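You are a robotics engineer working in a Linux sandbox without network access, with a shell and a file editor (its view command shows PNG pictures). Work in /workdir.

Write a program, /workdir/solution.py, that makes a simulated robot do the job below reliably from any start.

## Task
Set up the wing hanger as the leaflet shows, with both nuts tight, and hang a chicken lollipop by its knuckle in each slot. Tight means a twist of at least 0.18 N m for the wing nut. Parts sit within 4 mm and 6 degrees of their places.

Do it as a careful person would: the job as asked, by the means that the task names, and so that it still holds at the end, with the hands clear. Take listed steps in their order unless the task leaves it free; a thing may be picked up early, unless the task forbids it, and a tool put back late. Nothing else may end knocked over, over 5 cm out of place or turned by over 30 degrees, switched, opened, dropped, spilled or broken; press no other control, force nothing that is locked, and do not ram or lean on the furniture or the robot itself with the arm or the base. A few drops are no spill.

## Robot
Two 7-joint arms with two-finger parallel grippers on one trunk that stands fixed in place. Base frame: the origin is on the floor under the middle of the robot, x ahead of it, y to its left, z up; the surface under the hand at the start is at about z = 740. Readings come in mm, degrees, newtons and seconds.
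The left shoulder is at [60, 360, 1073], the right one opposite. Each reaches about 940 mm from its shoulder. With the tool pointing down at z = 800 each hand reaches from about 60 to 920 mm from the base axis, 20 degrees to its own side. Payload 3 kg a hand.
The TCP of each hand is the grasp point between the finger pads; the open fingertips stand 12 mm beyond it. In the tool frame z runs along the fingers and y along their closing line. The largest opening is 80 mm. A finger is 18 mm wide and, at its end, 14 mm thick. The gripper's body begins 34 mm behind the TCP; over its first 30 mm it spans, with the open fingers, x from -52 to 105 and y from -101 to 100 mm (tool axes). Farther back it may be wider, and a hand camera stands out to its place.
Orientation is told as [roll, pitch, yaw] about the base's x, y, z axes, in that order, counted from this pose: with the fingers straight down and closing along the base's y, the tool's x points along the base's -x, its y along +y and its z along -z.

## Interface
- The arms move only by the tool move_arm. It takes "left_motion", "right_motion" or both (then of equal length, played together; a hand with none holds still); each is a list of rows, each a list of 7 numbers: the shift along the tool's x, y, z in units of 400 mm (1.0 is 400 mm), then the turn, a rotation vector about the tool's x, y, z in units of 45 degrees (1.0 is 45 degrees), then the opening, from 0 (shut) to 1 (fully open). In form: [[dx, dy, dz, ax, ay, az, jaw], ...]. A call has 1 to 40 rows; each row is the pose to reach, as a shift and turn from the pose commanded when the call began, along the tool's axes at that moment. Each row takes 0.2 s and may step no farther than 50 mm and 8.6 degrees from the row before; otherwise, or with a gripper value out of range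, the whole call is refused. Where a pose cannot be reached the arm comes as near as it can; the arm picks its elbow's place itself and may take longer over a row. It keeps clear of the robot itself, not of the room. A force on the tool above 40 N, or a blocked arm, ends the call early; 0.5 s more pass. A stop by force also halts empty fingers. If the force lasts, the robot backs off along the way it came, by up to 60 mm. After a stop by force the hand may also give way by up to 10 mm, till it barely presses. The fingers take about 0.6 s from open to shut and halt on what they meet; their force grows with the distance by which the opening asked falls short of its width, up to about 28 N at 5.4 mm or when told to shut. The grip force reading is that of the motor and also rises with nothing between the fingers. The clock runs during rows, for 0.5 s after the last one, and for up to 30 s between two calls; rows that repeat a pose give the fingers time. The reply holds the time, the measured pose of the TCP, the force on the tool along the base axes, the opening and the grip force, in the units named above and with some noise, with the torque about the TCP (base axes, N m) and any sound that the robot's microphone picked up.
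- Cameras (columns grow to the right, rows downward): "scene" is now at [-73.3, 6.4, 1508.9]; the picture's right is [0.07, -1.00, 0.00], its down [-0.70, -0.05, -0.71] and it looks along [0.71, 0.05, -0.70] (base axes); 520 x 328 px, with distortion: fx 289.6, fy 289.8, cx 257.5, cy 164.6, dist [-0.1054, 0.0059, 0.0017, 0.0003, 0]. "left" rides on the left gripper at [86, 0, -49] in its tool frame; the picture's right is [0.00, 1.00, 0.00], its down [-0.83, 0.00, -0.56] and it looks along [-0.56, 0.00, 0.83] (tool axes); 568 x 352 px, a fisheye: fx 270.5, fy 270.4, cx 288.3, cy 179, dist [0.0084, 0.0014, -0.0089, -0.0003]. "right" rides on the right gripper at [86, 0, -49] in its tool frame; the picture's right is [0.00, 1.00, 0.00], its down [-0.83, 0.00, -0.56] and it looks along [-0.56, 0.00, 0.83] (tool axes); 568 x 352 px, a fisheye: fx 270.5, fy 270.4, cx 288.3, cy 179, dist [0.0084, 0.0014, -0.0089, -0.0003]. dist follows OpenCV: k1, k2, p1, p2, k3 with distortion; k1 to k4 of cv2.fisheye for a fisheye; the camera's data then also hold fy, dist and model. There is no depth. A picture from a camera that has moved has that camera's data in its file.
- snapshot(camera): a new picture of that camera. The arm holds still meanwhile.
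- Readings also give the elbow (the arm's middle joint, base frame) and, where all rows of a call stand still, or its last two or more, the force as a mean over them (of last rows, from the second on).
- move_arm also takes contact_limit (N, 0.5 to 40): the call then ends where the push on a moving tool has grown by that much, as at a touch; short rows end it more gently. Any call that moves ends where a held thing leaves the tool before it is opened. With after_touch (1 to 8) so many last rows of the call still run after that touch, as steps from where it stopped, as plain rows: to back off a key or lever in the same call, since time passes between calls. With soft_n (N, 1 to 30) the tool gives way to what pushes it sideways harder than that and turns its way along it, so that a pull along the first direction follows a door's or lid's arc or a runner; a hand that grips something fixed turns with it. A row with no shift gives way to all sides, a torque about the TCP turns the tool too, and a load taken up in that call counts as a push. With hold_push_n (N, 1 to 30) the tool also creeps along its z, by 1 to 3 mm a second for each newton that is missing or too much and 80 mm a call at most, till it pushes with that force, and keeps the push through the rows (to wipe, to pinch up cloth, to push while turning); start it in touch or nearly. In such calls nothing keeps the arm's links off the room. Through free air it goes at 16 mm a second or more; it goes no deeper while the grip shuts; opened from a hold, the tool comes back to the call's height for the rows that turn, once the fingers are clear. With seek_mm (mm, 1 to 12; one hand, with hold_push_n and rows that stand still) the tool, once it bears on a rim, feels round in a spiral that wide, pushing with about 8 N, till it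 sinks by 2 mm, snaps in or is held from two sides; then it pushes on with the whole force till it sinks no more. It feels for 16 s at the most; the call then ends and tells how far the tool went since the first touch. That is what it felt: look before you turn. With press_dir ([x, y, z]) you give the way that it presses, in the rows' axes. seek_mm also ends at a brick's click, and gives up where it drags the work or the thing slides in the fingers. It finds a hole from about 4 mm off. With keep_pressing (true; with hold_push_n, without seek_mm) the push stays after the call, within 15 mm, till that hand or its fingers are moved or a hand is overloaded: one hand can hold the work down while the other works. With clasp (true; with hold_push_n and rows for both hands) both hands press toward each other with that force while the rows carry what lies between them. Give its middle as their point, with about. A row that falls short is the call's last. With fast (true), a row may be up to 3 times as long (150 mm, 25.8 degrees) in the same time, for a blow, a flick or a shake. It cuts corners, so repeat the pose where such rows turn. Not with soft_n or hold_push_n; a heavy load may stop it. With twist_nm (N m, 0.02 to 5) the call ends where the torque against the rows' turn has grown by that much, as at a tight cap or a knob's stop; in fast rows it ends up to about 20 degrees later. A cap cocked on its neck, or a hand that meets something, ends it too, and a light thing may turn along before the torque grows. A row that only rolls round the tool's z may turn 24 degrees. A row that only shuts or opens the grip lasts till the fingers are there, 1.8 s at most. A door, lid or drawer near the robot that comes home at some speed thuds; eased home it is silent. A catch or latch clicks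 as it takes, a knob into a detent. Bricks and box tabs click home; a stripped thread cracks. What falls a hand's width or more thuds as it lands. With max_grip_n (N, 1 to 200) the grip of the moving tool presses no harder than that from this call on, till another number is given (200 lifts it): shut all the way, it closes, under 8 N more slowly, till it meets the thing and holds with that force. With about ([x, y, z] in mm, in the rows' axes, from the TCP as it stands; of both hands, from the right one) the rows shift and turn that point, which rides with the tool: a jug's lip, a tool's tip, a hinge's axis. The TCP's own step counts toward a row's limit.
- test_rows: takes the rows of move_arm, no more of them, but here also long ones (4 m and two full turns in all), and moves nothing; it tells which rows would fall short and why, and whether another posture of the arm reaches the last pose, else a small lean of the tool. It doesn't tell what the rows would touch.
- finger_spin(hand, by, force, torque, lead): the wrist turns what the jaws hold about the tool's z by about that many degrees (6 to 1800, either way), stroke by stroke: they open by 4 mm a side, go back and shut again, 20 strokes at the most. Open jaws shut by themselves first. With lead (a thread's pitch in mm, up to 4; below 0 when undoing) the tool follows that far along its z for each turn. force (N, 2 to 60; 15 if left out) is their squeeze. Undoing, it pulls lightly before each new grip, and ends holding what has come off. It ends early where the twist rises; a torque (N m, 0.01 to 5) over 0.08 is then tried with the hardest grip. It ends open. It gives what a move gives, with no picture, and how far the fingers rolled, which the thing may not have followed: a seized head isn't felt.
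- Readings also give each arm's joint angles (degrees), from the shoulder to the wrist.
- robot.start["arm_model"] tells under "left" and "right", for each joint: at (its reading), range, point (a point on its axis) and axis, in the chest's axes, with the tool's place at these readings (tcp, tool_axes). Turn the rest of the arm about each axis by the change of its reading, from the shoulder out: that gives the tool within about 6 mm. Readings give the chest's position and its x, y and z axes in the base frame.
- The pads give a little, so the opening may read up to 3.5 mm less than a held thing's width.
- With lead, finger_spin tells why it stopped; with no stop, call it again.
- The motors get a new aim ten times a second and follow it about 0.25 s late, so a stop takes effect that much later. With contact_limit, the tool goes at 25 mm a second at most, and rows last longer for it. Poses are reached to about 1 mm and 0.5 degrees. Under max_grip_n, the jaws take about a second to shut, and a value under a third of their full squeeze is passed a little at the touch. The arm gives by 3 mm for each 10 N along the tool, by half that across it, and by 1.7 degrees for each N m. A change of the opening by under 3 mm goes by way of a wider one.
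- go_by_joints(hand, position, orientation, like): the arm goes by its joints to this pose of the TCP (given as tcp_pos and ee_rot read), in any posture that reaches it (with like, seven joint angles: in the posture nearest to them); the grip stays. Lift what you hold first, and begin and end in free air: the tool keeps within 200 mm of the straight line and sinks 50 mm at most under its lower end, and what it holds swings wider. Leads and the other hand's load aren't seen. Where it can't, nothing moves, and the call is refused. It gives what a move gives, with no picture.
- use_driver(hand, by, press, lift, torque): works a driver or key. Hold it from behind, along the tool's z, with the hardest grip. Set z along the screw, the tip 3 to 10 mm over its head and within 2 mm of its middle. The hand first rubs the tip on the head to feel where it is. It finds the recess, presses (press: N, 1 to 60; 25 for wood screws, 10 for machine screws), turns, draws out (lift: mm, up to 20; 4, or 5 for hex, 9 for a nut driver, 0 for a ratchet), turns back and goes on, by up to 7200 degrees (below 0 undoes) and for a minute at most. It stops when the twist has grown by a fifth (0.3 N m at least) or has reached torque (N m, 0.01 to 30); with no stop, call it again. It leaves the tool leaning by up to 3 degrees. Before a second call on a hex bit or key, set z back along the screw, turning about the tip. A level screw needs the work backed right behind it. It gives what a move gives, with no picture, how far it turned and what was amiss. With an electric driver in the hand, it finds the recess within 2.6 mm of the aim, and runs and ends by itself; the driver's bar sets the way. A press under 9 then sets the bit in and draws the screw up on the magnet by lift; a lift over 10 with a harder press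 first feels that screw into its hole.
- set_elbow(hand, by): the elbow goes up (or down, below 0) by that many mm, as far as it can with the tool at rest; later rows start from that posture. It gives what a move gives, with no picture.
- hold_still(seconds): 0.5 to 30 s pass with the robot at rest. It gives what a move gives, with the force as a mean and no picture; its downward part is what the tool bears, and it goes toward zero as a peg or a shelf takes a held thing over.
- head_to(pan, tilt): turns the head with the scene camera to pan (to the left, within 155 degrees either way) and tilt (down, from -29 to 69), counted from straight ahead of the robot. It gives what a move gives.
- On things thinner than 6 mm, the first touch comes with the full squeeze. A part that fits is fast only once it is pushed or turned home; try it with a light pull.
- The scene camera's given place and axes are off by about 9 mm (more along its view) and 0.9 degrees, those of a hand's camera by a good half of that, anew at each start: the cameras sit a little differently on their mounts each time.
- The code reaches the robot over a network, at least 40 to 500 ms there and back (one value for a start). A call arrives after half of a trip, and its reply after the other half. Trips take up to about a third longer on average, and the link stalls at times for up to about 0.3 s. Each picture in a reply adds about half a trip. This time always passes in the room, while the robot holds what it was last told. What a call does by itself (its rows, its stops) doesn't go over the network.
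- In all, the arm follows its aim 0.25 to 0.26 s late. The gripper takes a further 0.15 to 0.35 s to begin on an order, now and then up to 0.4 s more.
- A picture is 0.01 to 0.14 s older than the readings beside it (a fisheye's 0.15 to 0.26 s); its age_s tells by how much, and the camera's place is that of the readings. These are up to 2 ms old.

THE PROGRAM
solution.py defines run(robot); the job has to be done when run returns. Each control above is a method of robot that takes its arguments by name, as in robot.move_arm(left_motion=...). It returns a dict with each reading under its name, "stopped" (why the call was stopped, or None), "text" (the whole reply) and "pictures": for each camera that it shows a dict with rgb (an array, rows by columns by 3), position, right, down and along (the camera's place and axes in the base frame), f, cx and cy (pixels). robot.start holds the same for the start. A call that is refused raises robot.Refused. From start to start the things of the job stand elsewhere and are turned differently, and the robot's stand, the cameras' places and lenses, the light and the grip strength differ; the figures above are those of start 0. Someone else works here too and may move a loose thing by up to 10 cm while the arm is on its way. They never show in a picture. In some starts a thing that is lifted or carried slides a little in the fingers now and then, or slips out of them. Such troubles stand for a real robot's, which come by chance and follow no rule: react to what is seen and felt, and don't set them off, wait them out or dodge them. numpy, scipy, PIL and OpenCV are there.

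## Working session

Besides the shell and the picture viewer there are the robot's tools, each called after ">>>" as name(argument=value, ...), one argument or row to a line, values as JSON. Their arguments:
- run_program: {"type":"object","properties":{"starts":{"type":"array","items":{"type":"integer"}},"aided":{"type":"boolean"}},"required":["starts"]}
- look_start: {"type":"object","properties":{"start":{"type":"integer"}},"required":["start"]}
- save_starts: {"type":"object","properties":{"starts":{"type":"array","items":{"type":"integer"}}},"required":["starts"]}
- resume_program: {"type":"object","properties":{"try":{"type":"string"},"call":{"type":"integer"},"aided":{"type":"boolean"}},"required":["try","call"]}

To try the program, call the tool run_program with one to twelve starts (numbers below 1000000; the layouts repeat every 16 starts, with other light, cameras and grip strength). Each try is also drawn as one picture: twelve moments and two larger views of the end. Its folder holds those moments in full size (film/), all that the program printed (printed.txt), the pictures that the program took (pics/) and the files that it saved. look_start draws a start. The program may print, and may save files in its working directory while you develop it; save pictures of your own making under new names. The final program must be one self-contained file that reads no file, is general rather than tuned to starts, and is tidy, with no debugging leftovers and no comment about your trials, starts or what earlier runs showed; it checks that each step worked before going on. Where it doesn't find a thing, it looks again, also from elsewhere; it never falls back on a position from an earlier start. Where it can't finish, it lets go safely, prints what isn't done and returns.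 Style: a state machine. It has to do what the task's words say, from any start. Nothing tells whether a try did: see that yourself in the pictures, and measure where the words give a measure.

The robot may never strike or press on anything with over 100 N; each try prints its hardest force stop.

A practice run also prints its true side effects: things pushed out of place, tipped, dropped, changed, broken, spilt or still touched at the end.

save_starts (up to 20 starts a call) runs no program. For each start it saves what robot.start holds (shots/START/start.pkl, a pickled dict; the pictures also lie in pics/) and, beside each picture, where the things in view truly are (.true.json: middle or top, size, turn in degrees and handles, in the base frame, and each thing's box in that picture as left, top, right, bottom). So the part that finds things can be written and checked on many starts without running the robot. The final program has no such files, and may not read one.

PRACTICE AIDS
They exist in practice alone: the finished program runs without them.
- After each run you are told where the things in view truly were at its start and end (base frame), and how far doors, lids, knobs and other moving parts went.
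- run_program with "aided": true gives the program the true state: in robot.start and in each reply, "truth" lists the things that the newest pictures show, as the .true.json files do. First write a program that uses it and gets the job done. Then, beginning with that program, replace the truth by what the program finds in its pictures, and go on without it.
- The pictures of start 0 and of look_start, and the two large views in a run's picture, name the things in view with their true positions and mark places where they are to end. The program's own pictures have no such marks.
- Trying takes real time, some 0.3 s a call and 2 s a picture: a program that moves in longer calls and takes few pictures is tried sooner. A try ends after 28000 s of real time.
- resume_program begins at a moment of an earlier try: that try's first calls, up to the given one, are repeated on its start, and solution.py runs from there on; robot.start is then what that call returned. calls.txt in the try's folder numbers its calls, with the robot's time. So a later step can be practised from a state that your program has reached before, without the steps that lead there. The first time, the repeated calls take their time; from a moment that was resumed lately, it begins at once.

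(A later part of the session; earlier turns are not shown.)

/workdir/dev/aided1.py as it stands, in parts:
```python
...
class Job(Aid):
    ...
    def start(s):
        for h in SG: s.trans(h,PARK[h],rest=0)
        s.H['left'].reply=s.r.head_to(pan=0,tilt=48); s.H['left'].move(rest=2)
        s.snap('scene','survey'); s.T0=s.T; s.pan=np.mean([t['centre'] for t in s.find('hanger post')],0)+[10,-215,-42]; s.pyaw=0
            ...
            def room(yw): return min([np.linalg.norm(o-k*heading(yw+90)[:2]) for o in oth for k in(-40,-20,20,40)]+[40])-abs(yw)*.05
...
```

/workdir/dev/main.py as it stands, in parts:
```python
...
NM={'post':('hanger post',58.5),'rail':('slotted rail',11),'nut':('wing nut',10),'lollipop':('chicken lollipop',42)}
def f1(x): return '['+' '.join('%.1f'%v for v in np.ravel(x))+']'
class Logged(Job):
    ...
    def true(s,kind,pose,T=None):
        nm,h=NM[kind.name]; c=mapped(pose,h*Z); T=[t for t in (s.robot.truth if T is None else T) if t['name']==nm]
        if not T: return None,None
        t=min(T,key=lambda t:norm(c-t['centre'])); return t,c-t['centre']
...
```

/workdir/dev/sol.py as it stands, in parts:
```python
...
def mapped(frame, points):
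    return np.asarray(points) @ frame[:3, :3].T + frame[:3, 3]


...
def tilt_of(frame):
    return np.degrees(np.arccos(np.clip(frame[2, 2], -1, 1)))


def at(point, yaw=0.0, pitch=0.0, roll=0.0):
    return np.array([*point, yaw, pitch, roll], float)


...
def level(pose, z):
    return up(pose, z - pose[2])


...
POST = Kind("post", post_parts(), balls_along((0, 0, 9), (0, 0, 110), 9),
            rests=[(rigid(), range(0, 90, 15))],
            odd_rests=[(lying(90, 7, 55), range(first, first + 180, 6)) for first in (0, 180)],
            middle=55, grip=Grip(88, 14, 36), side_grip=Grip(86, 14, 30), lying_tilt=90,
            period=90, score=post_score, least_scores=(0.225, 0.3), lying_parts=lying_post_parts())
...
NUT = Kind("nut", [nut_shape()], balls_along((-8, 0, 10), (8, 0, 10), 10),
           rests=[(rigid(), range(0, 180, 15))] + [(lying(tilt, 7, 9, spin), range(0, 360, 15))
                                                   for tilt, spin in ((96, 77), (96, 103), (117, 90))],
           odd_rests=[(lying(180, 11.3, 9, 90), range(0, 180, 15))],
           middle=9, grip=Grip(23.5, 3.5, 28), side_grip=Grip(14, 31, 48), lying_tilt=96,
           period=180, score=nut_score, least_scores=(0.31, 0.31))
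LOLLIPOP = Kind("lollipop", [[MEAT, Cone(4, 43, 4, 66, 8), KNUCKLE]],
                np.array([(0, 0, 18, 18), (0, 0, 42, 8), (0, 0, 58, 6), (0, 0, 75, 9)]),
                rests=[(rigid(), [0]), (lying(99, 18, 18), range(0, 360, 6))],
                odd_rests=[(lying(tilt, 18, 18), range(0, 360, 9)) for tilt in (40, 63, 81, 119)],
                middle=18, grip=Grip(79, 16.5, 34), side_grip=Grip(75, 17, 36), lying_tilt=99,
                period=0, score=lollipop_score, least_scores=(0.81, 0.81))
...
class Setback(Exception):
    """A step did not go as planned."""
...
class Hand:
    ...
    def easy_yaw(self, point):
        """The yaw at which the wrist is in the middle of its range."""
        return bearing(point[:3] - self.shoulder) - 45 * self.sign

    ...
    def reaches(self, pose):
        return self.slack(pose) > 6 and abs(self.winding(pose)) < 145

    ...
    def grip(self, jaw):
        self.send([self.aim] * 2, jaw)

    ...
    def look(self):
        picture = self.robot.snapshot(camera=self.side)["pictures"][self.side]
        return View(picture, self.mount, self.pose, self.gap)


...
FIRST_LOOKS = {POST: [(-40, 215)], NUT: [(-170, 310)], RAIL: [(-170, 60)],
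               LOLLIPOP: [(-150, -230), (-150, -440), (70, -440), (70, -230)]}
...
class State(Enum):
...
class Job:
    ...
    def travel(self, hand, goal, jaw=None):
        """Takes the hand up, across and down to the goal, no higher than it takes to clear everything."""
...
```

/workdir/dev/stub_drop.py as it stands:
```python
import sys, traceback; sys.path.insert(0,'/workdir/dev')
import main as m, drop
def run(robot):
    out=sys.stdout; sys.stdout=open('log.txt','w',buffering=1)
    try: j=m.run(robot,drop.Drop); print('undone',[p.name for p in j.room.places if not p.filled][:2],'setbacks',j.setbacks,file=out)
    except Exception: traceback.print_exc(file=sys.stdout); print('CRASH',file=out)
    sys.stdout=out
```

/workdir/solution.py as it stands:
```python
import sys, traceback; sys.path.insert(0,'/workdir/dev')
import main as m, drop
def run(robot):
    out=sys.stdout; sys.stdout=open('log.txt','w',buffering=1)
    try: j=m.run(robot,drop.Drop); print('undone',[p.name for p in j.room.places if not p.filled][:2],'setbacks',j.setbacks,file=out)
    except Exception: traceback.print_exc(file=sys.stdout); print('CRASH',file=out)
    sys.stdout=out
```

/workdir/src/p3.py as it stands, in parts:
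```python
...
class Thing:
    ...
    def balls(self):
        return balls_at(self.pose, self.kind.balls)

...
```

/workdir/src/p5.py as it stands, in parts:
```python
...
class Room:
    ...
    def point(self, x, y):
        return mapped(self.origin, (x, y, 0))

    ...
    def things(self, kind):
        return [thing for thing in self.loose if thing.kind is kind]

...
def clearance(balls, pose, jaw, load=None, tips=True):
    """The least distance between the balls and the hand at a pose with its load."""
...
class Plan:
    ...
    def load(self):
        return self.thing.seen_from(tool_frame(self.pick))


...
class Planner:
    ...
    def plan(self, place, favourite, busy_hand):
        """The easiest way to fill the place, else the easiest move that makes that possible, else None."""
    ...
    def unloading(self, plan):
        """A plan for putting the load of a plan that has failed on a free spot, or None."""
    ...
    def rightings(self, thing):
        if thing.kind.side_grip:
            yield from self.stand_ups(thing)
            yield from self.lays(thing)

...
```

```bash
cd /workdir; for d in runs/030*; do echo "== $d"; grep -v TOUCH $d/log.txt | cut -c1-260; done
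```

```text
== runs/030_start1
0s [0] CALIBRATE  
  pan [580.4 10.3 750.3] -0.03 ['[5.3 0.9 1.4 -0.1 0.3 0.3]', '[3.8 2.1 -1.9 -0.7 -0.4 -0.6]'] leaflet 165
85s [58] SURVEY  
   post [(-44, 214, 0.46), (25, 214, 0.42)]
   nut [(-218, 226, 0.56), (-199, 281, 0.53)]
   rail [(-186, 4, 0.76)]
   lollipop []
121s [71] EXAMINE the right post 
   score 0.44 err [0.0 0.2 0.8] dyaw -0.2
152s [75] PICK  left  [535.0 225.2 838.3 -0.2 0.0 0.0] > [580.3 -114.7 842.3 -0.0 0.0 0.0] cost 6
FORCED DROP post [534.8 225.1 948.0 -0.1 0.0 -0.1] lift 110
the right post: dropped
171s [87] RECOVER  
   true [('[-44.4 214.7 57.7]', -90.0, 0), ('[24.6 214.7 57.7]', -90.0, 0)]
   seen [('[-44.2 214.9 58.5]', 0, 0.46), ('[24.6 215.0 58.5]', 0, 0.43)]
179s [94] EXAMINE the right post 
   score 0.43 err [0.1 0.5 0.8] dyaw -0.2
187s [98] PICK  left  [605.1 225.5 838.3 -0.2 0.0 0.0] > [580.3 -114.7 842.3 -0.0 0.0 0.0] cost 7
the right post: the post slipped out
203s [108] RECOVER  
   [109] 204s l [604.6, 225.6, 895.3] [0.2, 0.3, 0.0] F [-0.3, -0.3, -0.4] T [-0.01, 0.04, 0.05] gap 0.0 Ey 306.8 >> ['stopped in row 1 (left hand): the held thing left the tool; ']
   true [('[-44.4 214.7 57.7]', -90.0, 0), ('[24.6 215.7 57.7]', -90.0, 0)]
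   seen [('[-43.9 215.1 58.5]', 0, 0.54), ('[25.2 215.8 58.5]', 0, 0.42)]
211s [115] EXAMINE the right post 
   score 0.42 err [-0.2 0.0 0.8] dyaw -0.1
219s [119] PICK  left  [535.8 225.0 838.3 -0.1 -12.0 -0.0] > [580.3 -114.7 842.3 -0.0 -12.0 -0.0] cost 10
235s [128] INSTALL  
   hanger 1 moved [0.3 0.2] -0.0  pan err [0.7 0.5]
   in hand:  true [-0.2 -0.7 0.5] tilt 0
252s [139] CHECK  
   hanger 2 moved [0.1 0.3] -0.0  pan err [0.5 0.6]
   at post like 0.54 miss [0.3 -0.1 0.5] true [-0.5 0.4 -0.8] tilt 0
255s [143] EXAMINE the left post 
   score 0.45 err [0.7 -0.0 0.8] dyaw -0.1
261s [148] PICK  left  [605.7 226.0 838.3 -90.1 0.0 0.0] > [580.5 135.6 842.3 -0.0 0.0 0.0] cost 5
FORCED DROP post [607.0 227.4 915.8 -90.3 -0.2 0.0] lift 77
the left post: dropped
286s [163] RECOVER  
   true [('[-0.4 -124.3 61.7]', -90.0, 0), ('[25.6 215.7 57.7]', -89.0, 0)]
   seen [('[25.6 215.6 58.5]', 0, 0.43)]
296s [171] EXAMINE the left post 
   score 0.43 err [0.0 -0.1 0.8] dyaw -0.1
304s [175] PICK  left  [606.0 225.9 838.3 0.9 -12.0 0.0] > [580.5 135.6 842.3 -0.0 -12.0 -0.0] cost 6
321s [186] INSTALL  
   hanger 1 moved [-0.0 -0.2] 0.0  pan err [0.4 0.3]
   in hand:  true [-0.6 -0.5 0.1] tilt 1
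333s [194] CHECK  
   hanger 2 moved [0.3 -0.3] -0.0  pan err [0.8 0.3]
   at post like 0.53 miss [0.1 -0.5 0.8] true [0.2 -0.3 -0.8] tilt 0
336s [198] EXAMINE the rail 
   hanger 2 moved [0.2 -0.1] -0.1  pan err [1.0 0.2]
   score 0.72 err [0.1 0.0 0.9] dyaw 0.4
346s [207] PICK  left  [394.1 15.0 770.4 -96.6 0.1 -0.1] > [581.0 10.2 873.8 -90.1 0.0 0.0] cost 6
FORCED DROP rail [478.5 14.9 882.7 -93.8 0.0 -0.2] lift 112
the rail: dropped
385s [225] RECOVER  
   true [('[-106.4 5.7 20.7]', -92.0, 12)]
   seen [('[-106.0 5.4 20.7]', 11, 0.84)]
396s [233] EXAMINE the rail 
   hanger 2 moved [-0.0 0.2] -0.1  pan err [1.0 0.4]
   score 0.76 err [0.3 -0.4 0.4] dyaw -0.5 tilt 10/12
427s [241] PICK  left  [472.6 15.6 779.7 -92.5 0.6 11.0] > [581.0 10.4 873.8 -90.1 0.0 0.0] cost 15
462s [254] INSTALL  
   in hand: SLID [-0.4 0.0 -0.9] ry -2.8 true [-0.6 0.4 1.6] tilt 0
476s [263] CHECK  
   hanger 2 kept -0.1 rail err [-0.0 0.4]  pan err [1.0 0.4]
   at rail like 0.53 miss [0.5 -0.9 0.6] true [0.0 -0.4 -0.3] tilt 0
482s [268] FINISH  
Not done: the right wing nut, the left wing nut, the lollipop in far slot 1, the lollipop in far slot 2, the lollipop in far slot 3, the lollipop in far slot 4, the lollipop in near slot 1, the lollipop in near slot 2, the lollipop in near slot 3, the lollipop
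END 499s calls 273 pics 63 setbacks 4
== runs/030_start3
0s [0] CALIBRATE  
  pan [730.7 10.2 750.3] 0.10 ['[-4.5 -0.5 -2.8 -0.3 0.0 -0.2]', '[0.6 -3.5 3.4 0.1 -0.4 -0.1]'] leaflet 165
77s [57] SURVEY  
   post [(-44, 214, 0.49), (24, 214, 0.38)]
   nut [(-193, 252, 0.56), (-236, 276, 0.52)]
   rail [(-150, 39, 0.75)]
   lollipop []
112s [70] EXAMINE the right post 
   score 0.48 err [1.1 0.2 0.8] dyaw 0.2
144s [75] PICK  left  [686.1 225.2 838.3 0.2 -12.0 0.0] > [730.9 -114.8 842.3 0.1 -12.0 0.0] cost 10
FORCED DROP post [686.3 225.4 881.0 0.0 -11.9 0.1] lift 43
the right post: dropped
162s [87] RECOVER  
   true [('[-44.7 214.8 57.7]', -90.0, 0), ('[24.3 214.8 57.7]', -90.0, 0)]
   seen [('[25.2 215.2 58.5]', 0, 0.42), ('[-44.6 214.4 58.5]', 0, 0.47)]
170s [94] EXAMINE the right post 
   score 0.47 err [0.1 -0.3 0.8] dyaw 0.2
178s [98] PICK  left  [686.1 224.7 838.3 0.2 -24.0 -0.0] > [730.9 -114.8 842.3 0.1 -24.0 0.0] cost 11
193s [107] INSTALL  
   hanger 1 moved [-0.4 0.0] 0.1  pan err [0.4 0.2]
   in hand:  true [1.1 -0.4 -0.0] tilt 0
210s [119] CHECK  
   hanger 2 moved [-0.5 0.1] 0.1  pan err [0.2 0.3]
   at post like 0.46 miss [0.4 -0.5 0.2] true [-0.4 -0.3 -0.8] tilt 0
213s [123] EXAMINE the left post 
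   score 0.45 err [0.4 -0.0 0.8] dyaw 0.1
218s [127] PICK  left  [755.4 225.0 838.3 0.1 0.0 0.0] > [730.0 135.3 842.3 0.1 0.0 0.0] cost 4
FORCED DROP post [756.9 223.8 917.6 -0.1 0.0 -0.2] lift 79
the left post: dropped
237s [139] RECOVER  
   true [('[-0.7 -125.2 61.7]', -89.0, 0), ('[25.3 213.8 57.7]', -90.0, 0)]
   seen [('[26.8 214.4 58.5]', 0, 0.44)]
244s [146] EXAMINE the left post 
   score 0.46 err [0.6 -0.1 0.8] dyaw 0.4
251s [150] PICK  left  [756.6 223.9 838.3 -89.6 0.0 0.0] > [730.0 135.3 842.3 0.1 0.0 0.0] cost 5
269s [160] INSTALL  
   hanger 1 moved [0.6 -0.3] 0.1  pan err [0.8 -0.0]
   in hand:  true [0.0 0.2 -0.2] tilt 0
281s [168] CHECK  
   hanger 2 moved [0.4 0.0] 0.1  pan err [0.6 0.3]
   at post like 0.52 miss [-0.6 0.3 0.4] true [-0.4 -0.3 -0.8] tilt 0
284s [172] EXAMINE the rail 
   hanger 2 moved [-0.5 0.1] 0.2  pan err [0.2 0.4]
   score 0.72 err [0.5 -0.1 1.0] dyaw 0.3
292s [180] PICK  left  [580.6 49.9 770.5 -89.7 0.2 -0.3] > [730.2 10.4 873.8 -89.8 0.0 0.0] cost 5
FORCED DROP rail [580.6 50.7 857.3 -89.8 0.4 -0.2] lift 87
   [194] 322s l [580.7, 50.5, 857.5] [-0.2, 0.4, -89.8] F [0.7, -0.8, -0.3] T [-0.03, -0.05, -0.02] gap 20.0 Ey 269.0 >> ['heard: thud']
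the rail: dropped
324s [195] RECOVER  
   true [('[-149.7 40.8 10.7]', -90.0, 0)]
   seen [('[-149.4 40.7 11.4]', 0, 0.76)]
334s [204] EXAMINE the rail 
   hanger 2 moved [-0.3 0.0] 0.5  pan err [-0.2 0.4]
   score 0.71 err [0.8 -0.0 -0.3] dyaw 0.7
383s [223] PICK  right  [581.9 50.9 769.2 90.7 -0.2 0.7] > [729.8 10.4 873.8 90.5 0.0 0.0] cost 6
412s [237] INSTALL  
   in hand:  true [0.2 -0.3 -0.8] tilt 0
425s [247] CHECK  
   hanger 2 kept 0.5 rail err [-0.2 -0.6]  pan err [-0.2 0.4]
   at rail like 0.55 miss [0.4 1.0 -0.0] true [0.2 0.6 -0.3] tilt 0
432s [253] FINISH  
Not done: the right wing nut, the left wing nut, the lollipop in far slot 1, the lollipop in far slot 2, the lollipop in far slot 3, the lollipop in far slot 4, the lollipop in near slot 1, the lollipop in near slot 2, the lollipop in near slot 3, the lollipop
END 448s calls 257 pics 58 setbacks 3
== runs/030_start8
0s [0] CALIBRATE  
  pan [680.2 60.1 750.0] -0.03 ['[-6.3 -1.6 9.3 -0.2 0.2 -0.2]', '[-0.9 -8.3 -5.1 0.4 0.2 0.3]'] leaflet 165
80s [60] SURVEY  
   post [(-45, 214, 0.45), (24, 214, 0.35)]
   nut [(-256, 218, 0.46), (-111, 320, 0.42)]
   rail [(-150, 40, 0.75)]
   lollipop []
116s [73] EXAMINE the right post 
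   score 0.42 err [0.1 -0.1 0.5] dyaw 0.0
149s [78] PICK  left  [635.1 274.9 838.0 0.0 0.0 0.0] > [680.2 -64.9 842.0 -0.0 0.0 0.0] cost 6
FORCED DROP post [634.0 274.6 913.9 -0.1 0.0 0.2] lift 76
the right post: dropped
165s [88] RECOVER  
   true [('[-44.2 214.9 58.0]', -90.0, 0), ('[24.8 214.9 58.0]', -90.0, 0)]
   seen [('[24.7 214.8 58.5]', 0, 0.35), ('[-44.8 214.8 58.5]', 0, 0.43)]
172s [95] EXAMINE the right post 
   score 0.41 err [-0.0 0.1 0.5] dyaw -0.6
180s [99] PICK  left  [705.0 275.1 838.0 -0.6 0.0 0.0] > [680.2 -64.9 842.0 -0.0 0.0 0.0] cost 7
193s [107] INSTALL  
   hanger 1 moved [0.2 0.1] 0.0  pan err [0.4 0.2]
   in hand:  true [-0.0 0.0 0.7] tilt 0
207s [116] CHECK  
   hanger 2 moved [0.1 0.2] -0.0  pan err [0.4 0.2]
   at post like 0.51 miss [-0.5 -0.6 1.5] true [-0.3 -0.2 -0.5] tilt 0
210s [120] EXAMINE the left post 
   score 0.44 err [0.2 -0.2 0.5] dyaw 0.2
216s [125] PICK  left  [636.2 274.8 838.0 -89.8 0.0 0.0] > [680.4 185.2 842.0 -0.0 0.0 0.0] cost 5
FORCED DROP post [660.6 223.8 948.7 -39.1 0.3 -0.3] lift 111
   [139] 239s l [660.4, 223.9, 949.0] [-0.2, 0.3, -38.6] F [0.7, 0.2, 0.3] T [0.02, -0.02, 0.0] gap 22.6 Ey 321.2 >> ['heard: thud']
the left post: dropped
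240s [140] RECOVER  
   true [('[-21.2 163.9 58.0]', -39.0, 0), ('[-0.2 -125.1 62.0]', -90.0, 0)]
   seen [('[-20.4 163.5 58.5]', 0, 0.44)]
248s [147] EXAMINE the left post 
   score 0.45 err [0.3 -0.5 0.5] dyaw -0.1
255s [151] PICK  left  [659.3 223.5 838.0 -39.1 0.0 0.0] > [680.4 185.2 842.0 -0.0 0.0 0.0] cost 2
271s [161] INSTALL  
   hanger 1 moved [-0.1 -0.2] -0.1  pan err [0.3 -0.0]
   in hand:  true [0.6 -0.2 -0.2] tilt 0
280s [167] CHECK  
   hanger 2 moved [-0.1 -0.1] 0.1  pan err [0.2 0.1]
   at post like 0.52 miss [-0.0 -0.4 0.8] true [-0.1 -0.1 -0.5] tilt 0
283s [171] EXAMINE the rail 
   hanger 2 moved [0.4 -0.3] -0.0  pan err [0.6 -0.2]
   score 0.72 err [0.2 0.1 0.6] dyaw 0.1
291s [179] PICK  left  [530.2 100.1 770.1 -89.9 0.1 -0.4] > [680.6 59.8 873.5 -90.0 0.0 0.0] cost 5
FORCED DROP rail [529.1 100.0 855.3 -89.9 0.0 -0.4] lift 85
the rail: dropped
327s [196] RECOVER  
   true [('[-150.2 39.9 11.0]', -90.0, 0)]
   seen [('[-150.3 39.6 11.3]', 0, 0.76)]
337s [204] EXAMINE the rail 
   hanger 2 moved [-0.3 0.6] 0.1  pan err [0.3 0.4]
   score 0.71 err [-0.2 0.2 0.5] dyaw 0.3
384s [219] PICK  right  [529.8 100.2 770.0 90.3 -0.0 0.2] > [680.3 60.4 873.5 90.1 0.0 0.0] cost 5
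414s [232] INSTALL  
   in hand:  true [0.2 0.5 1.3] tilt 0
428s [242] CHECK  
   hanger 2 kept 0.1 rail err [0.3 -0.6]  pan err [0.3 0.4]
   at rail like 0.49 miss [-0.4 0.4 0.0] true [-0.3 0.6 0.0] tilt 0
434s [247] FINISH  
Not done: the right wing nut, the left wing nut, the lollipop in far slot 1, the lollipop in far slot 2, the lollipop in far slot 3, the lollipop in far slot 4, the lollipop in near slot 1, the lollipop in near slot 2, the lollipop in near slot 3, the lollipop
END 450s calls 252 pics 58 setbacks 3
```

```bash
cd /workdir; ls runs/029_start73/pics | head -5; ls runs/029_start73/pics | wc -l; cat runs/029_start73/pics/$(ls runs/029_start73/pics | grep json | sed -n 60p); python3 - <<'EOF'
import json,glob,numpy as np
for r in ('029_start73','029_start64'):
    print(r)
    for f in sorted(glob.glob(f'/workdir/runs/{r}/pics/*.json'))[38:85]:
        d=json.load(open(f)); print(f.split('/')[-1],np.round(d['position']),np.round(d['along'],2))
EOF
```

```text
000_left.json
000_left.png
000_right.json
000_right.png
000_scene.json
262
{"position": [364.8, 454.9, 913.5], "right": [-0.0026, 1.0, -0.0022], "down": [0.8275, 0.0033, 0.5614], "along": [0.5614, -0.0003, -0.8275], "f": 270.5, "cx": 288.3, "cy": 179.0, "fy": 270.4, "dist": [0.0084, 0.0014, -0.0089, -0.0003], "model": "fisheye", "age_s": 0.182}029_start73
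164_left.json [549. 265. 986.] [ 0.56 -0.   -0.83]
166_left.json [550. 183. 986.] [ 0.56 -0.   -0.83]
169_left.json [571. 225. 947.] [ 0.56  0.   -0.83]
179_left.json [544. 134. 942.] [ 0.56  0.   -0.83]
187_left.json [524.  93. 990.] [ 0.56 -0.   -0.83]
189_left.json [524. 178. 990.] [ 0.56 -0.   -0.83]
191_left.json [523.  52. 989.] [ 0.56 -0.   -0.83]
193_left.json [526. -32. 990.] [ 0.56 -0.   -0.83]
196_left.json [340.  31. 915.] [ 0.56 -0.   -0.83]
199_left.json [342. 110. 914.] [ 0.56 -0.   -0.83]
203_left.json [425. 153. 879.] [ 0.14 -0.55 -0.83]
218_left.json [628.  94. 962.] [ 0.01 -0.57 -0.82]
228_left.json [526.  51. 990.] [ 0.56 -0.   -0.83]
231_left.json [526. -34. 993.] [ 0.56 -0.   -0.83]
234_left.json [291. 226. 912.] [ 0.56 -0.   -0.83]
237_left.json [291. 311. 913.] [ 0.56 -0.   -0.83]
243_left.json [394. 352. 871.] [ 0.01 -0.56 -0.83]
256_left.json [555. -73. 965.] [ 0.49 -0.28 -0.83]
333_left.json [526. -76. 990.] [ 0.56  0.   -0.83]
335_left.json [ 527. -158.  991.] [ 0.56  0.   -0.83]
339_left.json [363. 370. 914.] [ 0.56  0.   -0.83]
346_left.json [365. 455. 914.] [ 0.56 -0.   -0.83]
363_left.json [468. 513. 836.] [ 0.02 -0.73 -0.68]
381_left.json [ 366.  194. 1006.] [ 0.41  0.   -0.91]
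385_left.json [ 365.  277. 1004.] [ 0.41  0.   -0.91]
387_left.json [382. 286. 913.] [ 0.56 -0.   -0.83]
389_left.json [384. 368. 914.] [ 0.56 -0.   -0.83]
392_left.json [442. 257. 883.] [ 0.32  0.46 -0.83]
407_left.json [546. 153. 966.] [ 0.55 -0.11 -0.83]
484_left.json [525.  92. 990.] [ 0.56  0.   -0.83]
486_left.json [524. 176. 990.] [ 0.56  0.   -0.83]
490_left.json [ 418. -112.  950.] [ 0.56  0.   -0.83]
493_left.json [ 416. -199.  951.] [ 0.56  0.   -0.83]
495_left.json [ 433. -157.  938.] [ 0.56  0.   -0.83]
515_right.json [ 429. -194. 1001.] [ 0.41  0.   -0.91]
518_right.json [ 426. -112. 1001.] [ 0.41  0.   -0.91]
520_right.json [ 557. -238.  949.] [ 0.56  0.   -0.83]
522_right.json [ 554. -323.  950.] [ 0.56  0.   -0.83]
524_right.json [ 574. -280.  938.] [ 0.56  0.   -0.83]
537_right.json [616.  79. 931.] [ 0.56 -0.   -0.83]
545_right.json [553. 119. 991.] [ 0.56 -0.   -0.83]
547_right.json [554.  35. 989.] [ 0.56 -0.   -0.83]
549_right.json [ 417. -112.  952.] [ 0.56 -0.   -0.83]
551_right.json [ 416. -197.  951.] [ 0.56 -0.   -0.83]
553_right.json [ 437. -176.  936.] [ 0.54  0.14 -0.83]
568_right.json [619.  32. 933.] [ 0.56 -0.01 -0.83]
577_right.json [553. -11. 989.] [ 0.56  0.   -0.83]
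029_start64
155_left.json [650. 235. 982.] [ 0.57 -0.   -0.82]
157_left.json [649. 317. 982.] [ 0.57 -0.   -0.82]
159_left.json [669. 276. 945.] [ 0.56 -0.01 -0.83]
170_left.json [643. 186. 937.] [ 0.57 -0.   -0.82]
180_left.json [625. 144. 990.] [ 0.56  0.   -0.83]
182_left.json [626. 230. 991.] [ 0.56  0.   -0.83]
185_left.json [624. 101. 988.] [ 0.56  0.   -0.83]
187_left.json [624.  18. 989.] [ 0.56  0.   -0.83]
189_left.json [476.  58. 911.] [ 0.56  0.   -0.83]
191_left.json [474. 141. 912.] [ 0.56  0.   -0.83]
198_left.json [580. 188. 878.] [-0.01 -0.56 -0.83]
210_left.json [731. 149. 959.] [-0.   -0.56 -0.83]
219_left.json [623. 103. 988.] [ 0.57  0.   -0.82]
222_left.json [622.  17. 988.] [ 0.57  0.   -0.82]
226_left.json [435. 240. 907.] [ 0.57  0.   -0.82]
228_left.json [434. 325. 909.] [ 0.57  0.   -0.82]
231_left.json [468. 240. 881.] [ 0.49  0.28 -0.83]
251_left.json [ 500.  119. 1003.] [ 0.41 -0.   -0.91]
254_left.json [ 499.  204. 1002.] [ 0.41 -0.   -0.91]
263_right.json [492. 118. 912.] [ 0.56  0.   -0.83]
265_right.json [490. 202. 912.] [ 0.56  0.   -0.83]
267_right.json [509. 160. 881.] [ 0.56  0.   -0.83]
280_right.json [ 668. -123.  964.] [ 0.4   0.39 -0.83]
354_right.json [ 626. -106.  989.] [ 0.56  0.   -0.83]
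356_right.json [626. -23. 990.] [ 0.56  0.   -0.83]
364_left.json [514. 417. 913.] [ 0.56 -0.   -0.83]
366_left.json [514. 502. 914.] [ 0.56 -0.   -0.83]
371_left.json [614. 558. 833.] [ 0.01 -0.73 -0.68]
386_left.json [ 520.  500. 1003.] [ 0.41  0.   -0.91]
389_left.json [ 520.  417. 1005.] [ 0.41  0.   -0.91]
391_left.json [514. 418. 911.] [ 0.56  0.   -0.83]
394_left.json [515. 502. 913.] [ 0.56  0.   -0.83]
399_left.json [631. 550. 852.] [-0.06 -0.56 -0.83]
418_left.json [ 497.  246. 1003.] [ 0.41 -0.   -0.91]
420_left.json [ 498.  161. 1001.] [ 0.41 -0.   -0.91]
422_left.json [515. 142. 911.] [ 0.56  0.   -0.83]
424_left.json [514. 226. 911.] [ 0.56  0.   -0.83]
426_left.json [525. 173. 861.] [ 0.72  0.09 -0.69]
442_left.json [491.  81. 912.] [ 0.56  0.   -0.83]
444_left.json [490. 164. 913.] [ 0.56  0.   -0.83]
446_left.json [509. 121. 881.] [ 0.56  0.   -0.83]
454_left.json [641. 194. 963.] [ 0.57 -0.04 -0.82]
523_left.json [624. 144. 989.] [ 0.56  0.   -0.83]
525_left.json [624. 226. 989.] [ 0.56  0.   -0.83]
528_left.json [480. -80. 945.] [ 0.56  0.   -0.83]
530_left.json [ 478. -164.  944.] [ 0.56  0.   -0.83]
532_left.json [ 495. -123.  935.] [ 0.56  0.   -0.83]
```

```bash
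cd /workdir; cat > dev/lab.py <<'EOF'
"""Dev-only: topples one kind of thing again and again to exercise the righting."""
import main,json; from main import *
KIND={'post':POST,'nut':NUT,'lollipop':LOLLIPOP}
class Lab(Logged):
    def __init__(s,robot):
        super().__init__(robot); s.cfg=json.load(open('/workdir/dev/lab.json')); s.rng=np.random.default_rng(int(abs(np.sum(robot.start['left_tcp_pos'])*10))); s.count=0; s.kind=KIND[s.cfg['kind']]; s.tipped=None
    def survey(s):
        keep=dict(FIRST_LOOKS)
        if s.kind is not LOLLIPOP: FIRST_LOOKS.pop(LOLLIPOP)
        try: st=super().survey()
        finally: FIRST_LOOKS.update(keep)
        r=s.room; r.places=[p for p in r.places if p.kind is s.kind][:1]
        return st
    def choose(s):
        if s.count>s.cfg['n'] or s.setbacks>s.cfg.get('most',14) or s.robot.last['time']>s.cfg.get('time',900): return State.FINISH
        r=s.room; T=r.things(s.kind); ly=[t for t in T if not t.upright]
        if ly:
            s.place=r.places[0]; P=[p for t in ly for p in s.planner.rightings(t)]
            s.plan=min(P,default=None,key=lambda p:p.cost-30*(p.thing is s.examined)-2*(p.hand is s.hand))
            if s.plan: return State.PICK if s.plan.thing is s.examined else State.EXAMINE
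            print('   NO RIGHTING',[(f1(t.middle-r.origin[:3,3]),int(t.direction),int(tilt_of(t.pose))) for t in ly])
        return super().choose()
    def peek(s,tag):
        h=s.hand; v=h.look(); L=h.load or s.plan.load; t,e=s.true(L.kind,v.tool@L.pose)
        print('   peek',tag,'gap %.1f'%h.gap,'' if t is None else 'true-in-tool %s tilt %d (exp %d)'%(f1(-e@v.tool[:3,:3]),t['tilt'],tilt_of(v.tool@L.pose)))
    def set_down(s):
        if s.cfg.get('peek'): s.peek('lifted')
        lg=s.let_go
        def let_go(h,o):
            if s.cfg.get('peek'): s.peek('down %s'%f1(h.pose))
            lg(h,o)
        s.let_go=let_go
        try: return super().set_down()
        finally: s.let_go=lg
    def pick(s):
        st=super().pick(); h=s.hand; r=s.room
        if st is State.INSTALL:
            s.count+=1; s.place.setbacks=0; s.planner.failed_poses=[]
            if s.count>s.cfg['n']:
                s.plan=s.planner.unloading(s.plan); return State.SET_DOWN
            lo,hi=s.cfg['area']
            for _ in range(3000):
                p=r.point(*s.rng.uniform(lo,hi)); a=s.rng.uniform(0,360); tl=s.cfg.get('tip',22)
                pose=at(p+(s.plan.grip.height+s.rng.uniform(*s.cfg.get('height',(15,50))))*Z,h.easy_yaw(p)+s.rng.uniform(-70,70),tl*np.cos(np.radians(a)),tl*np.sin(np.radians(a)))
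                if h.reaches(pose) and h.reaches(level(pose,r.board+230)) and clearance(r.balls(),pose,50,h.load)>s.cfg.get('room',25): break
            s.travel(h,pose); print('TOPPLE',s.count,f1(h.pose)); h.grip(h.gap+22); h.grip(0); s.setbacks-=1; s.failed_in=None; raise Setback('dropped')
        return st
    def after(s,n):
        super().after(n)
        if n=='recover' and s.room.origin is not None:
            k=s.kind; o=s.room.origin[:3,3]; s.planner.failed_poses=[p for p in s.planner.failed_poses if s.place.setbacks>1]
            print('   true',[(f1(np.array(t['centre'])-o),t['yaw'],t['tilt']) for t in s.robot.truth if t['name']==NM[k.name][0] and (t['tilt']>4 or k is not LOLLIPOP)])
            print('   seen',[(f1(mapped(t.pose,NM[k.name][1]*Z)-o),int(t.direction),int(tilt_of(t.pose)),round(float(t.score),2)) for t in s.room.things(k) if not t.upright or k is not LOLLIPOP])
EOF
sed 's/drop/lab/g; s/lab.Drop/lab.Lab/' dev/stub_drop.py > dev/stub_lab.py; cat dev/stub_lab.py
echo '{"kind":"nut","n":5,"most":9,"time":700,"peek":true,"area":[[-200,-60],[-110,330]],"tip":50,"height":[25,50]}' > dev/lab.json; cp dev/stub_lab.py solution.py
```

```text
import sys, traceback; sys.path.insert(0,'/workdir/dev')
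import main as m, lab
def run(robot):
    out=sys.stdout; sys.stdout=open('log.txt','w',buffering=1)
    try: j=m.run(robot,lab.Lab); print('undone',[p.name for p in j.room.places if not p.filled][:2],'setbacks',j.setbacks,file=out)
    except Exception: traceback.print_exc(file=sys.stdout); print('CRASH',file=out)
    sys.stdout=out
```

>>> run_program(
  starts=[9,15],
  aided=true,
)

```text
start 9: the program ran to its end; ended at 850 s after 331 calls; force stops 0; side effects: none; picture: runs/031_start9/film.png
truly, at the start (base frame, mm): hanger post middle [585.0, 225.0, 808.0], turned -90.0 degrees; hanger post middle [655.0, 225.0, 808.0], turned -90.0 degrees; slotted rail middle [447.0, 72.0, 761.0], turned -75.0 degrees; chicken lollipop middle [470.0, -300.0, 796.0], turned -90.0 degrees; chicken lollipop middle [527.0, -303.0, 796.0], turned 35.0 degrees; chicken lollipop middle [604.0, -300.0, 796.0], turned -90.0 degrees; chicken lollipop middle [662.0, -281.0, 796.0], turned 147.0 degrees; chicken lollipop middle [440.0, -170.0, 792.0], turned -23.0 degrees; chicken lollipop middle [522.0, -154.0, 792.0], turned -41.0 degrees; chicken lollipop middle [604.0, -230.0, 796.0], turned -90.0 degrees; chicken lollipop middle [729.0, -248.0, 792.0], turned -108.0 degrees; wing nut middle [395.0, 268.0, 750.0], turned -89.0 degrees; wing nut middle [470.0, 414.0, 747.0], turned 180.0 degrees; steel dish middle [570.0, -265.0, 756.0], turned -90.0 degrees; drip pan middle [630.0, 10.0, 766.0], turned -90.0 degrees; yellow prep board middle [570.0, 10.0, 755.0], turned -90.0 degrees
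truly, at the end (base frame, mm): hanger post middle [585.0, 225.0, 808.0], turned -90.0 degrees; hanger post middle [655.0, 225.0, 808.0], turned -90.0 degrees; slotted rail middle [447.0, 72.0, 761.0], turned -75.0 degrees; chicken lollipop middle [470.0, -300.0, 796.0], turned -90.0 degrees; chicken lollipop middle [527.0, -303.0, 796.0], turned 35.0 degrees; chicken lollipop middle [604.0, -300.0, 796.0], turned -90.0 degrees; chicken lollipop middle [662.0, -281.0, 796.0], turned 147.0 degrees; chicken lollipop middle [440.0, -170.0, 792.0], turned -23.0 degrees; chicken lollipop middle [522.0, -154.0, 792.0], turned -41.0 degrees; chicken lollipop middle [604.0, -230.0, 796.0], turned -90.0 degrees; chicken lollipop middle [729.0, -248.0, 792.0], turned -108.0 degrees; wing nut middle [443.0, 311.0, 756.0], turned -99.0 degrees; wing nut middle [475.0, 310.0, 760.0], turned 105.0 degrees; steel dish middle [570.0, -265.0, 756.0], turned -90.0 degrees
undone ['the right wing nut'] setbacks 3

start 15: the program ran to its end; ended at 878 s after 312 calls; force stops 0; side effects: none; picture: runs/031_start15/film.png
truly, at the start (base frame, mm): hanger post middle [635.0, 325.0, 808.0], turned -90.0 degrees; hanger post middle [705.0, 325.0, 808.0], turned -90.0 degrees; slotted rail middle [534.0, 246.0, 761.0], turned -99.0 degrees; chicken lollipop middle [519.0, -200.0, 796.0], turned -90.0 degrees; chicken lollipop middle [586.0, -200.0, 796.0], turned -90.0 degrees; chicken lollipop middle [653.0, -200.0, 796.0], turned -90.0 degrees; chicken lollipop middle [871.0, -184.0, 754.0], turned -79.0 degrees; chicken lollipop middle [516.0, -111.0, 796.0], turned 95.0 degrees; chicken lollipop middle [618.0, -68.0, 792.0], turned 81.0 degrees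; chicken lollipop middle [654.0, -130.0, 796.0], turned -90.0 degrees; chicken lollipop middle [720.0, -130.0, 796.0], turned -90.0 degrees; wing nut middle [488.0, 427.0, 760.0], turned 32.0 degrees; wing nut middle [544.0, 506.0, 747.0], turned 174.0 degrees; steel dish middle [620.0, -165.0, 756.0], turned -90.0 degrees; yellow prep board middle [620.0, 110.0, 755.0], turned -90.0 degrees; drip pan middle [680.0, 110.0, 766.0], turned -90.0 degrees
truly, at the end (base frame, mm): hanger post middle [635.0, 325.0, 808.0], turned -90.0 degrees; hanger post middle [705.0, 325.0, 808.0], turned -90.0 degrees; slotted rail middle [534.0, 246.0, 761.0], turned -99.0 degrees; chicken lollipop middle [519.0, -200.0, 796.0], turned -90.0 degrees; chicken lollipop middle [586.0, -200.0, 796.0], turned -90.0 degrees; chicken lollipop middle [653.0, -200.0, 796.0], turned -90.0 degrees; chicken lollipop middle [871.0, -184.0, 754.0], turned -79.0 degrees; chicken lollipop middle [516.0, -111.0, 796.0], turned 95.0 degrees; chicken lollipop middle [618.0, -68.0, 792.0], turned 81.0 degrees; chicken lollipop middle [654.0, -130.0, 796.0], turned -90.0 degrees; chicken lollipop middle [721.0, -130.0, 796.0], turned -90.0 degrees; wing nut middle [583.0, 372.0, 758.0], turned -76.0 degrees; wing nut middle [544.0, 506.0, 747.0], turned 174.0 degrees; steel dish middle [620.0, -165.0, 756.0], turned -90.0 degrees
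undone ['the right wing nut'] setbacks 3
```

```bash
cd /workdir; for d in runs/031*; do echo "== $d"; grep -v TOUCH $d/log.txt | cut -c1-230; done
```

```text
== runs/031_start15
0s [0] CALIBRATE  
  pan [680.5 110.3 750.3] 0.02 ['[-1.6 -0.7 1.5 -0.5 0.1 -0.1]', '[2.7 -3.6 1.2 -0.8 -0.2 0.3]'] leaflet 165
89s [59] SURVEY  
   post [(-45, 214, 0.48), (24, 214, 0.43)]
   nut [(-192, 316, 0.55), (-136, 394, 0.43, 'L86')]
   rail [(-146, 135, 0.72)]
   lollipop []
   NO RIGHTING [('[-136.1 394.6 -1.6]', 86, 94)]
134s [76] EXAMINE the right wing nut 
   score 0.50 err [0.2 0.1 0.9] dyaw -0.2
   NO RIGHTING [('[-136.1 394.6 -1.6]', 86, 94)]
170s [86] PICK  left  [488.2 427.1 774.4 31.8 0.0 0.0] > [680.5 -14.7 881.8 -21.1 0.0 0.0] cost 13
TOPPLE 1 [534.8 436.6 812.9 -70.9 -14.1 -48.0]
the right wing nut: dropped
201s [102] RECOVER  
   true [('[-159.5 316.7 9.7]', -78.0, 0), ('[-136.5 395.7 -3.3]', 174.0, 96)]
   seen [('[-136.1 395.6 -1.7]', 86, 94, 0.43), ('[-159.5 316.8 10.9]', 0, 0, 0.58)]
   NO RIGHTING [('[-136.1 394.6 -1.6]', 86, 94)]
212s [110] EXAMINE the right wing nut 
   score 0.47 err [0.2 0.2 0.2] dyaw 0.6
   NO RIGHTING [('[-136.1 394.6 -1.6]', 86, 94)]
232s [114] PICK  left  [521.2 427.2 773.7 -77.4 0.0 0.0] > [680.5 -14.7 881.8 -21.1 0.0 0.0] cost 13
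   [131] 261s l [495.1, 299.4, 872.0] [45.1, -17.0, -95.4] F [1.0, 0.1, 0.0] T [0.0, 0.01, -0.01] gap 3.4 Ey 647.6 >> ['the left forearm leant on something, up to 34 N', 'stopped in row 3 (left hand): the arm was blocked; cmd is n
the right wing nut: the left arm stopped: stopped in row 3 (left hand): the arm was blocked; the commanded pose is now the measured one
261s [131] RECOVER  
   true [('[-159.5 316.7 9.7]', -78.0, 0), ('[-136.5 395.7 -3.3]', 174.0, 96)]
   seen [('[-136.1 395.6 -1.7]', 86, 94, 0.43)]
264s [133] SET_DOWN  
   peek lifted gap 3.4 true-in-tool [0.5 0.2 0.8] tilt 48 (exp 47)
   peek down [510.2 50.4 773.9 0.0 0.0 0.0] gap 3.4 true-in-tool [0.2 -0.4 0.4] tilt 0 (exp 0)
   NO RIGHTING [('[-136.1 394.6 -1.6]', 86, 94)]
291s [154] EXAMINE the right wing nut 
   score 0.50 err [-0.1 0.4 0.7] dyaw 0.1
   NO RIGHTING [('[-136.1 394.6 -1.6]', 86, 94)]
296s [159] PICK  left  [509.9 50.4 774.2 0.1 0.0 0.0] > [680.5 -14.7 881.8 -21.1 0.0 0.0] cost 2
TOPPLE 3 [534.3 379.1 818.2 -40.5 -49.9 2.2]
the right wing nut: dropped
330s [179] RECOVER  
   true [('[-97.5 261.7 7.7]', -76.0, 127), ('[-136.5 395.7 -3.3]', 174.0, 96)]
   seen [('[-136.1 395.6 -1.7]', 86, 94, 0.43)]
   NO RIGHTING [('[-136.1 394.6 -1.6]', 86, 94)]
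354s [199] SEARCH the right wing nut 
the right wing nut: no nut is to be found within reach
600s [254] RECOVER  
   true [('[-97.5 261.7 7.7]', -76.0, 127), ('[-136.5 395.7 -3.3]', 174.0, 96)]
   seen [('[-135.4 395.4 -3.0]', 86, 93, 0.45), ('[65.0 -217.7 11.2]', -8, 97, 0.33)]
   NO RIGHTING [('[-135.4 394.4 -2.9]', 86, 93), ('[64.0 -217.6 11.3]', -8, 97)]
628s [257] SEARCH the right wing nut 
the right wing nut: no nut is to be found within reach
845s [306] RECOVER  
   true [('[-97.5 261.7 7.7]', -76.0, 127), ('[-136.5 395.7 -3.3]', 174.0, 96)]
   seen [('[-135.4 395.4 -3.0]', 86, 93, 0.45), ('[65.0 -217.7 11.2]', -8, 97, 0.33), ('[-188.8 -215.1 9.2]', -25, 92, 0.32), ('[-179.0 -211.6 -7.5]', -112, 116, 0.32)]
871s [309] FINISH  
Not done: the right wing nut
END 878s calls 312 pics 68 setbacks 3
== runs/031_start9
0s [0] CALIBRATE  
  pan [630.1 10.8 750.2] 0.13 ['[2.9 2.8 9.9 -0.4 0.2 -0.1]', '[0.1 -3.4 -0.7 -0.5 0.5 0.1]'] leaflet 165
78s [60] SURVEY  
   post [(-45, 214, 0.46), (24, 214, 0.31)]
   nut [(-235, 257, 0.49), (-161, 402, 0.37, 'L92')]
   rail [(-183, 61, 0.75)]
   lollipop []
118s [77] EXAMINE the right wing nut 
   score 0.42 err [-0.4 0.3 0.4] tilt 95/96
156s [87] PICK  left stand [469.4 418.3 747.1 -87.4 -13.5 0.0] > [494.5 270.5 770.2 90.0 58.0 0.0] cost 32
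190s [110] SET_DOWN  
   peek lifted gap 30.0 true-in-tool [1.7 -0.4 7.9] tilt 96 (exp 95)
   peek down [493.5 270.2 770.1 90.1 57.9 0.1] gap 30.0 true-in-tool [2.1 0.5 7.9] tilt 25 (exp 24)
208s [123] EXAMINE the right wing nut 
   score 0.48 err [-0.3 0.8 0.6] dyaw -0.7
216s [130] PICK  left  [492.7 269.8 774.1 16.3 0.0 0.0] > [630.4 -114.2 881.7 -29.7 0.0 0.0] cost 11
   [143] 234s l [502.2, 288.5, 819.6] [-16.6, -28.5, 9.5] F [0.1, 0.2, 0.9] T [-0.01, 0.01, 0.02] gap 3.4 Ey 391.9 >> ['left hand out of reach, approached as far as the arm can: row 1 (row 1: joint 6 at its end (1 is at the should
the right wing nut: the left arm stopped: out of reach
234s [143] RECOVER  
   true [('[-235.1 257.2 -0.2]', -89.0, 0), ('[-137.1 258.2 9.8]', 17.0, 0)]
   seen [('[-235.4 257.6 -0.7]', 0, 0, 0.49)]
237s [145] SET_DOWN  
   peek lifted gap 3.4 true-in-tool [-0.0 0.0 0.7] tilt 33 (exp 32)
   peek down [494.9 229.8 774.9 0.1 0.1 -0.1] gap 3.4 true-in-tool [-0.1 0.2 0.4] tilt 0 (exp 0)
257s [161] EXAMINE the right wing nut 
   score 0.46 err [-0.8 0.5 0.3] dyaw -0.3
264s [168] PICK  left  [494.2 230.5 773.8 -0.3 0.0 0.0] > [630.4 -114.2 881.7 -29.7 0.0 0.0] cost 7
TOPPLE 2 [494.0 325.3 809.0 -0.4 30.3 -39.6]
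the right wing nut: dropped
282s [179] RECOVER  
   true [('[-235.1 257.2 -0.2]', -89.0, 0), ('[-155.1 299.2 9.8]', 105.0, 0)]
   seen [('[-235.4 257.6 -0.7]', 0, 0, 0.49), ('[-155.3 299.7 10.0]', 0, 0, 0.5)]
290s [186] EXAMINE the right wing nut 
   score 0.45 err [-0.4 0.7 0.0] dyaw -0.5
317s [191] PICK  left  [394.6 268.7 763.5 -89.5 0.0 0.0] > [630.4 -114.2 881.7 -29.7 0.0 0.0] cost 11
TOPPLE 3 [447.2 330.8 816.8 -68.1 -46.5 18.6]
the right wing nut: dropped
344s [208] RECOVER  
   true [('[-187.1 300.2 5.8]', -99.0, 117), ('[-155.1 299.2 9.8]', 105.0, 0)]
   seen [('[-155.3 299.7 10.0]', 0, 0, 0.5), ('[-187.0 300.8 6.2]', 175, 104, 0.63)]
   NO RIGHTING [('[-186.1 300.7 6.5]', 175, 104)]
363s [223] SEARCH the right wing nut 
the right wing nut: no nut is to be found within reach
589s [273] RECOVER  
   true [('[-187.1 300.2 5.8]', -99.0, 117), ('[-155.1 299.2 9.8]', 105.0, 0)]
   seen [('[-155.3 299.7 10.0]', 0, 0, 0.5), ('[-187.0 300.8 6.2]', 175, 104, 0.63), ('[-146.6 300.3 -4.3]', 12, 120, 0.32)]
   NO RIGHTING [('[-186.1 300.7 6.5]', 175, 104), ('[-147.5 300.1 -3.8]', 12, 120)]
615s [276] SEARCH the right wing nut 
the right wing nut: no nut is to be found within reach
821s [325] RECOVER  
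   true [('[-187.1 300.2 5.8]', -99.0, 117), ('[-155.1 299.2 9.8]', 105.0, 0)]
   seen [('[-155.3 299.7 10.0]', 0, 0, 0.5), ('[-187.0 300.8 6.2]', 175, 104, 0.63), ('[-146.6 300.3 -4.3]', 12, 120, 0.32)]
846s [328] FINISH  
Not done: the right wing nut
END 850s calls 331 pics 73 setbacks 3
```

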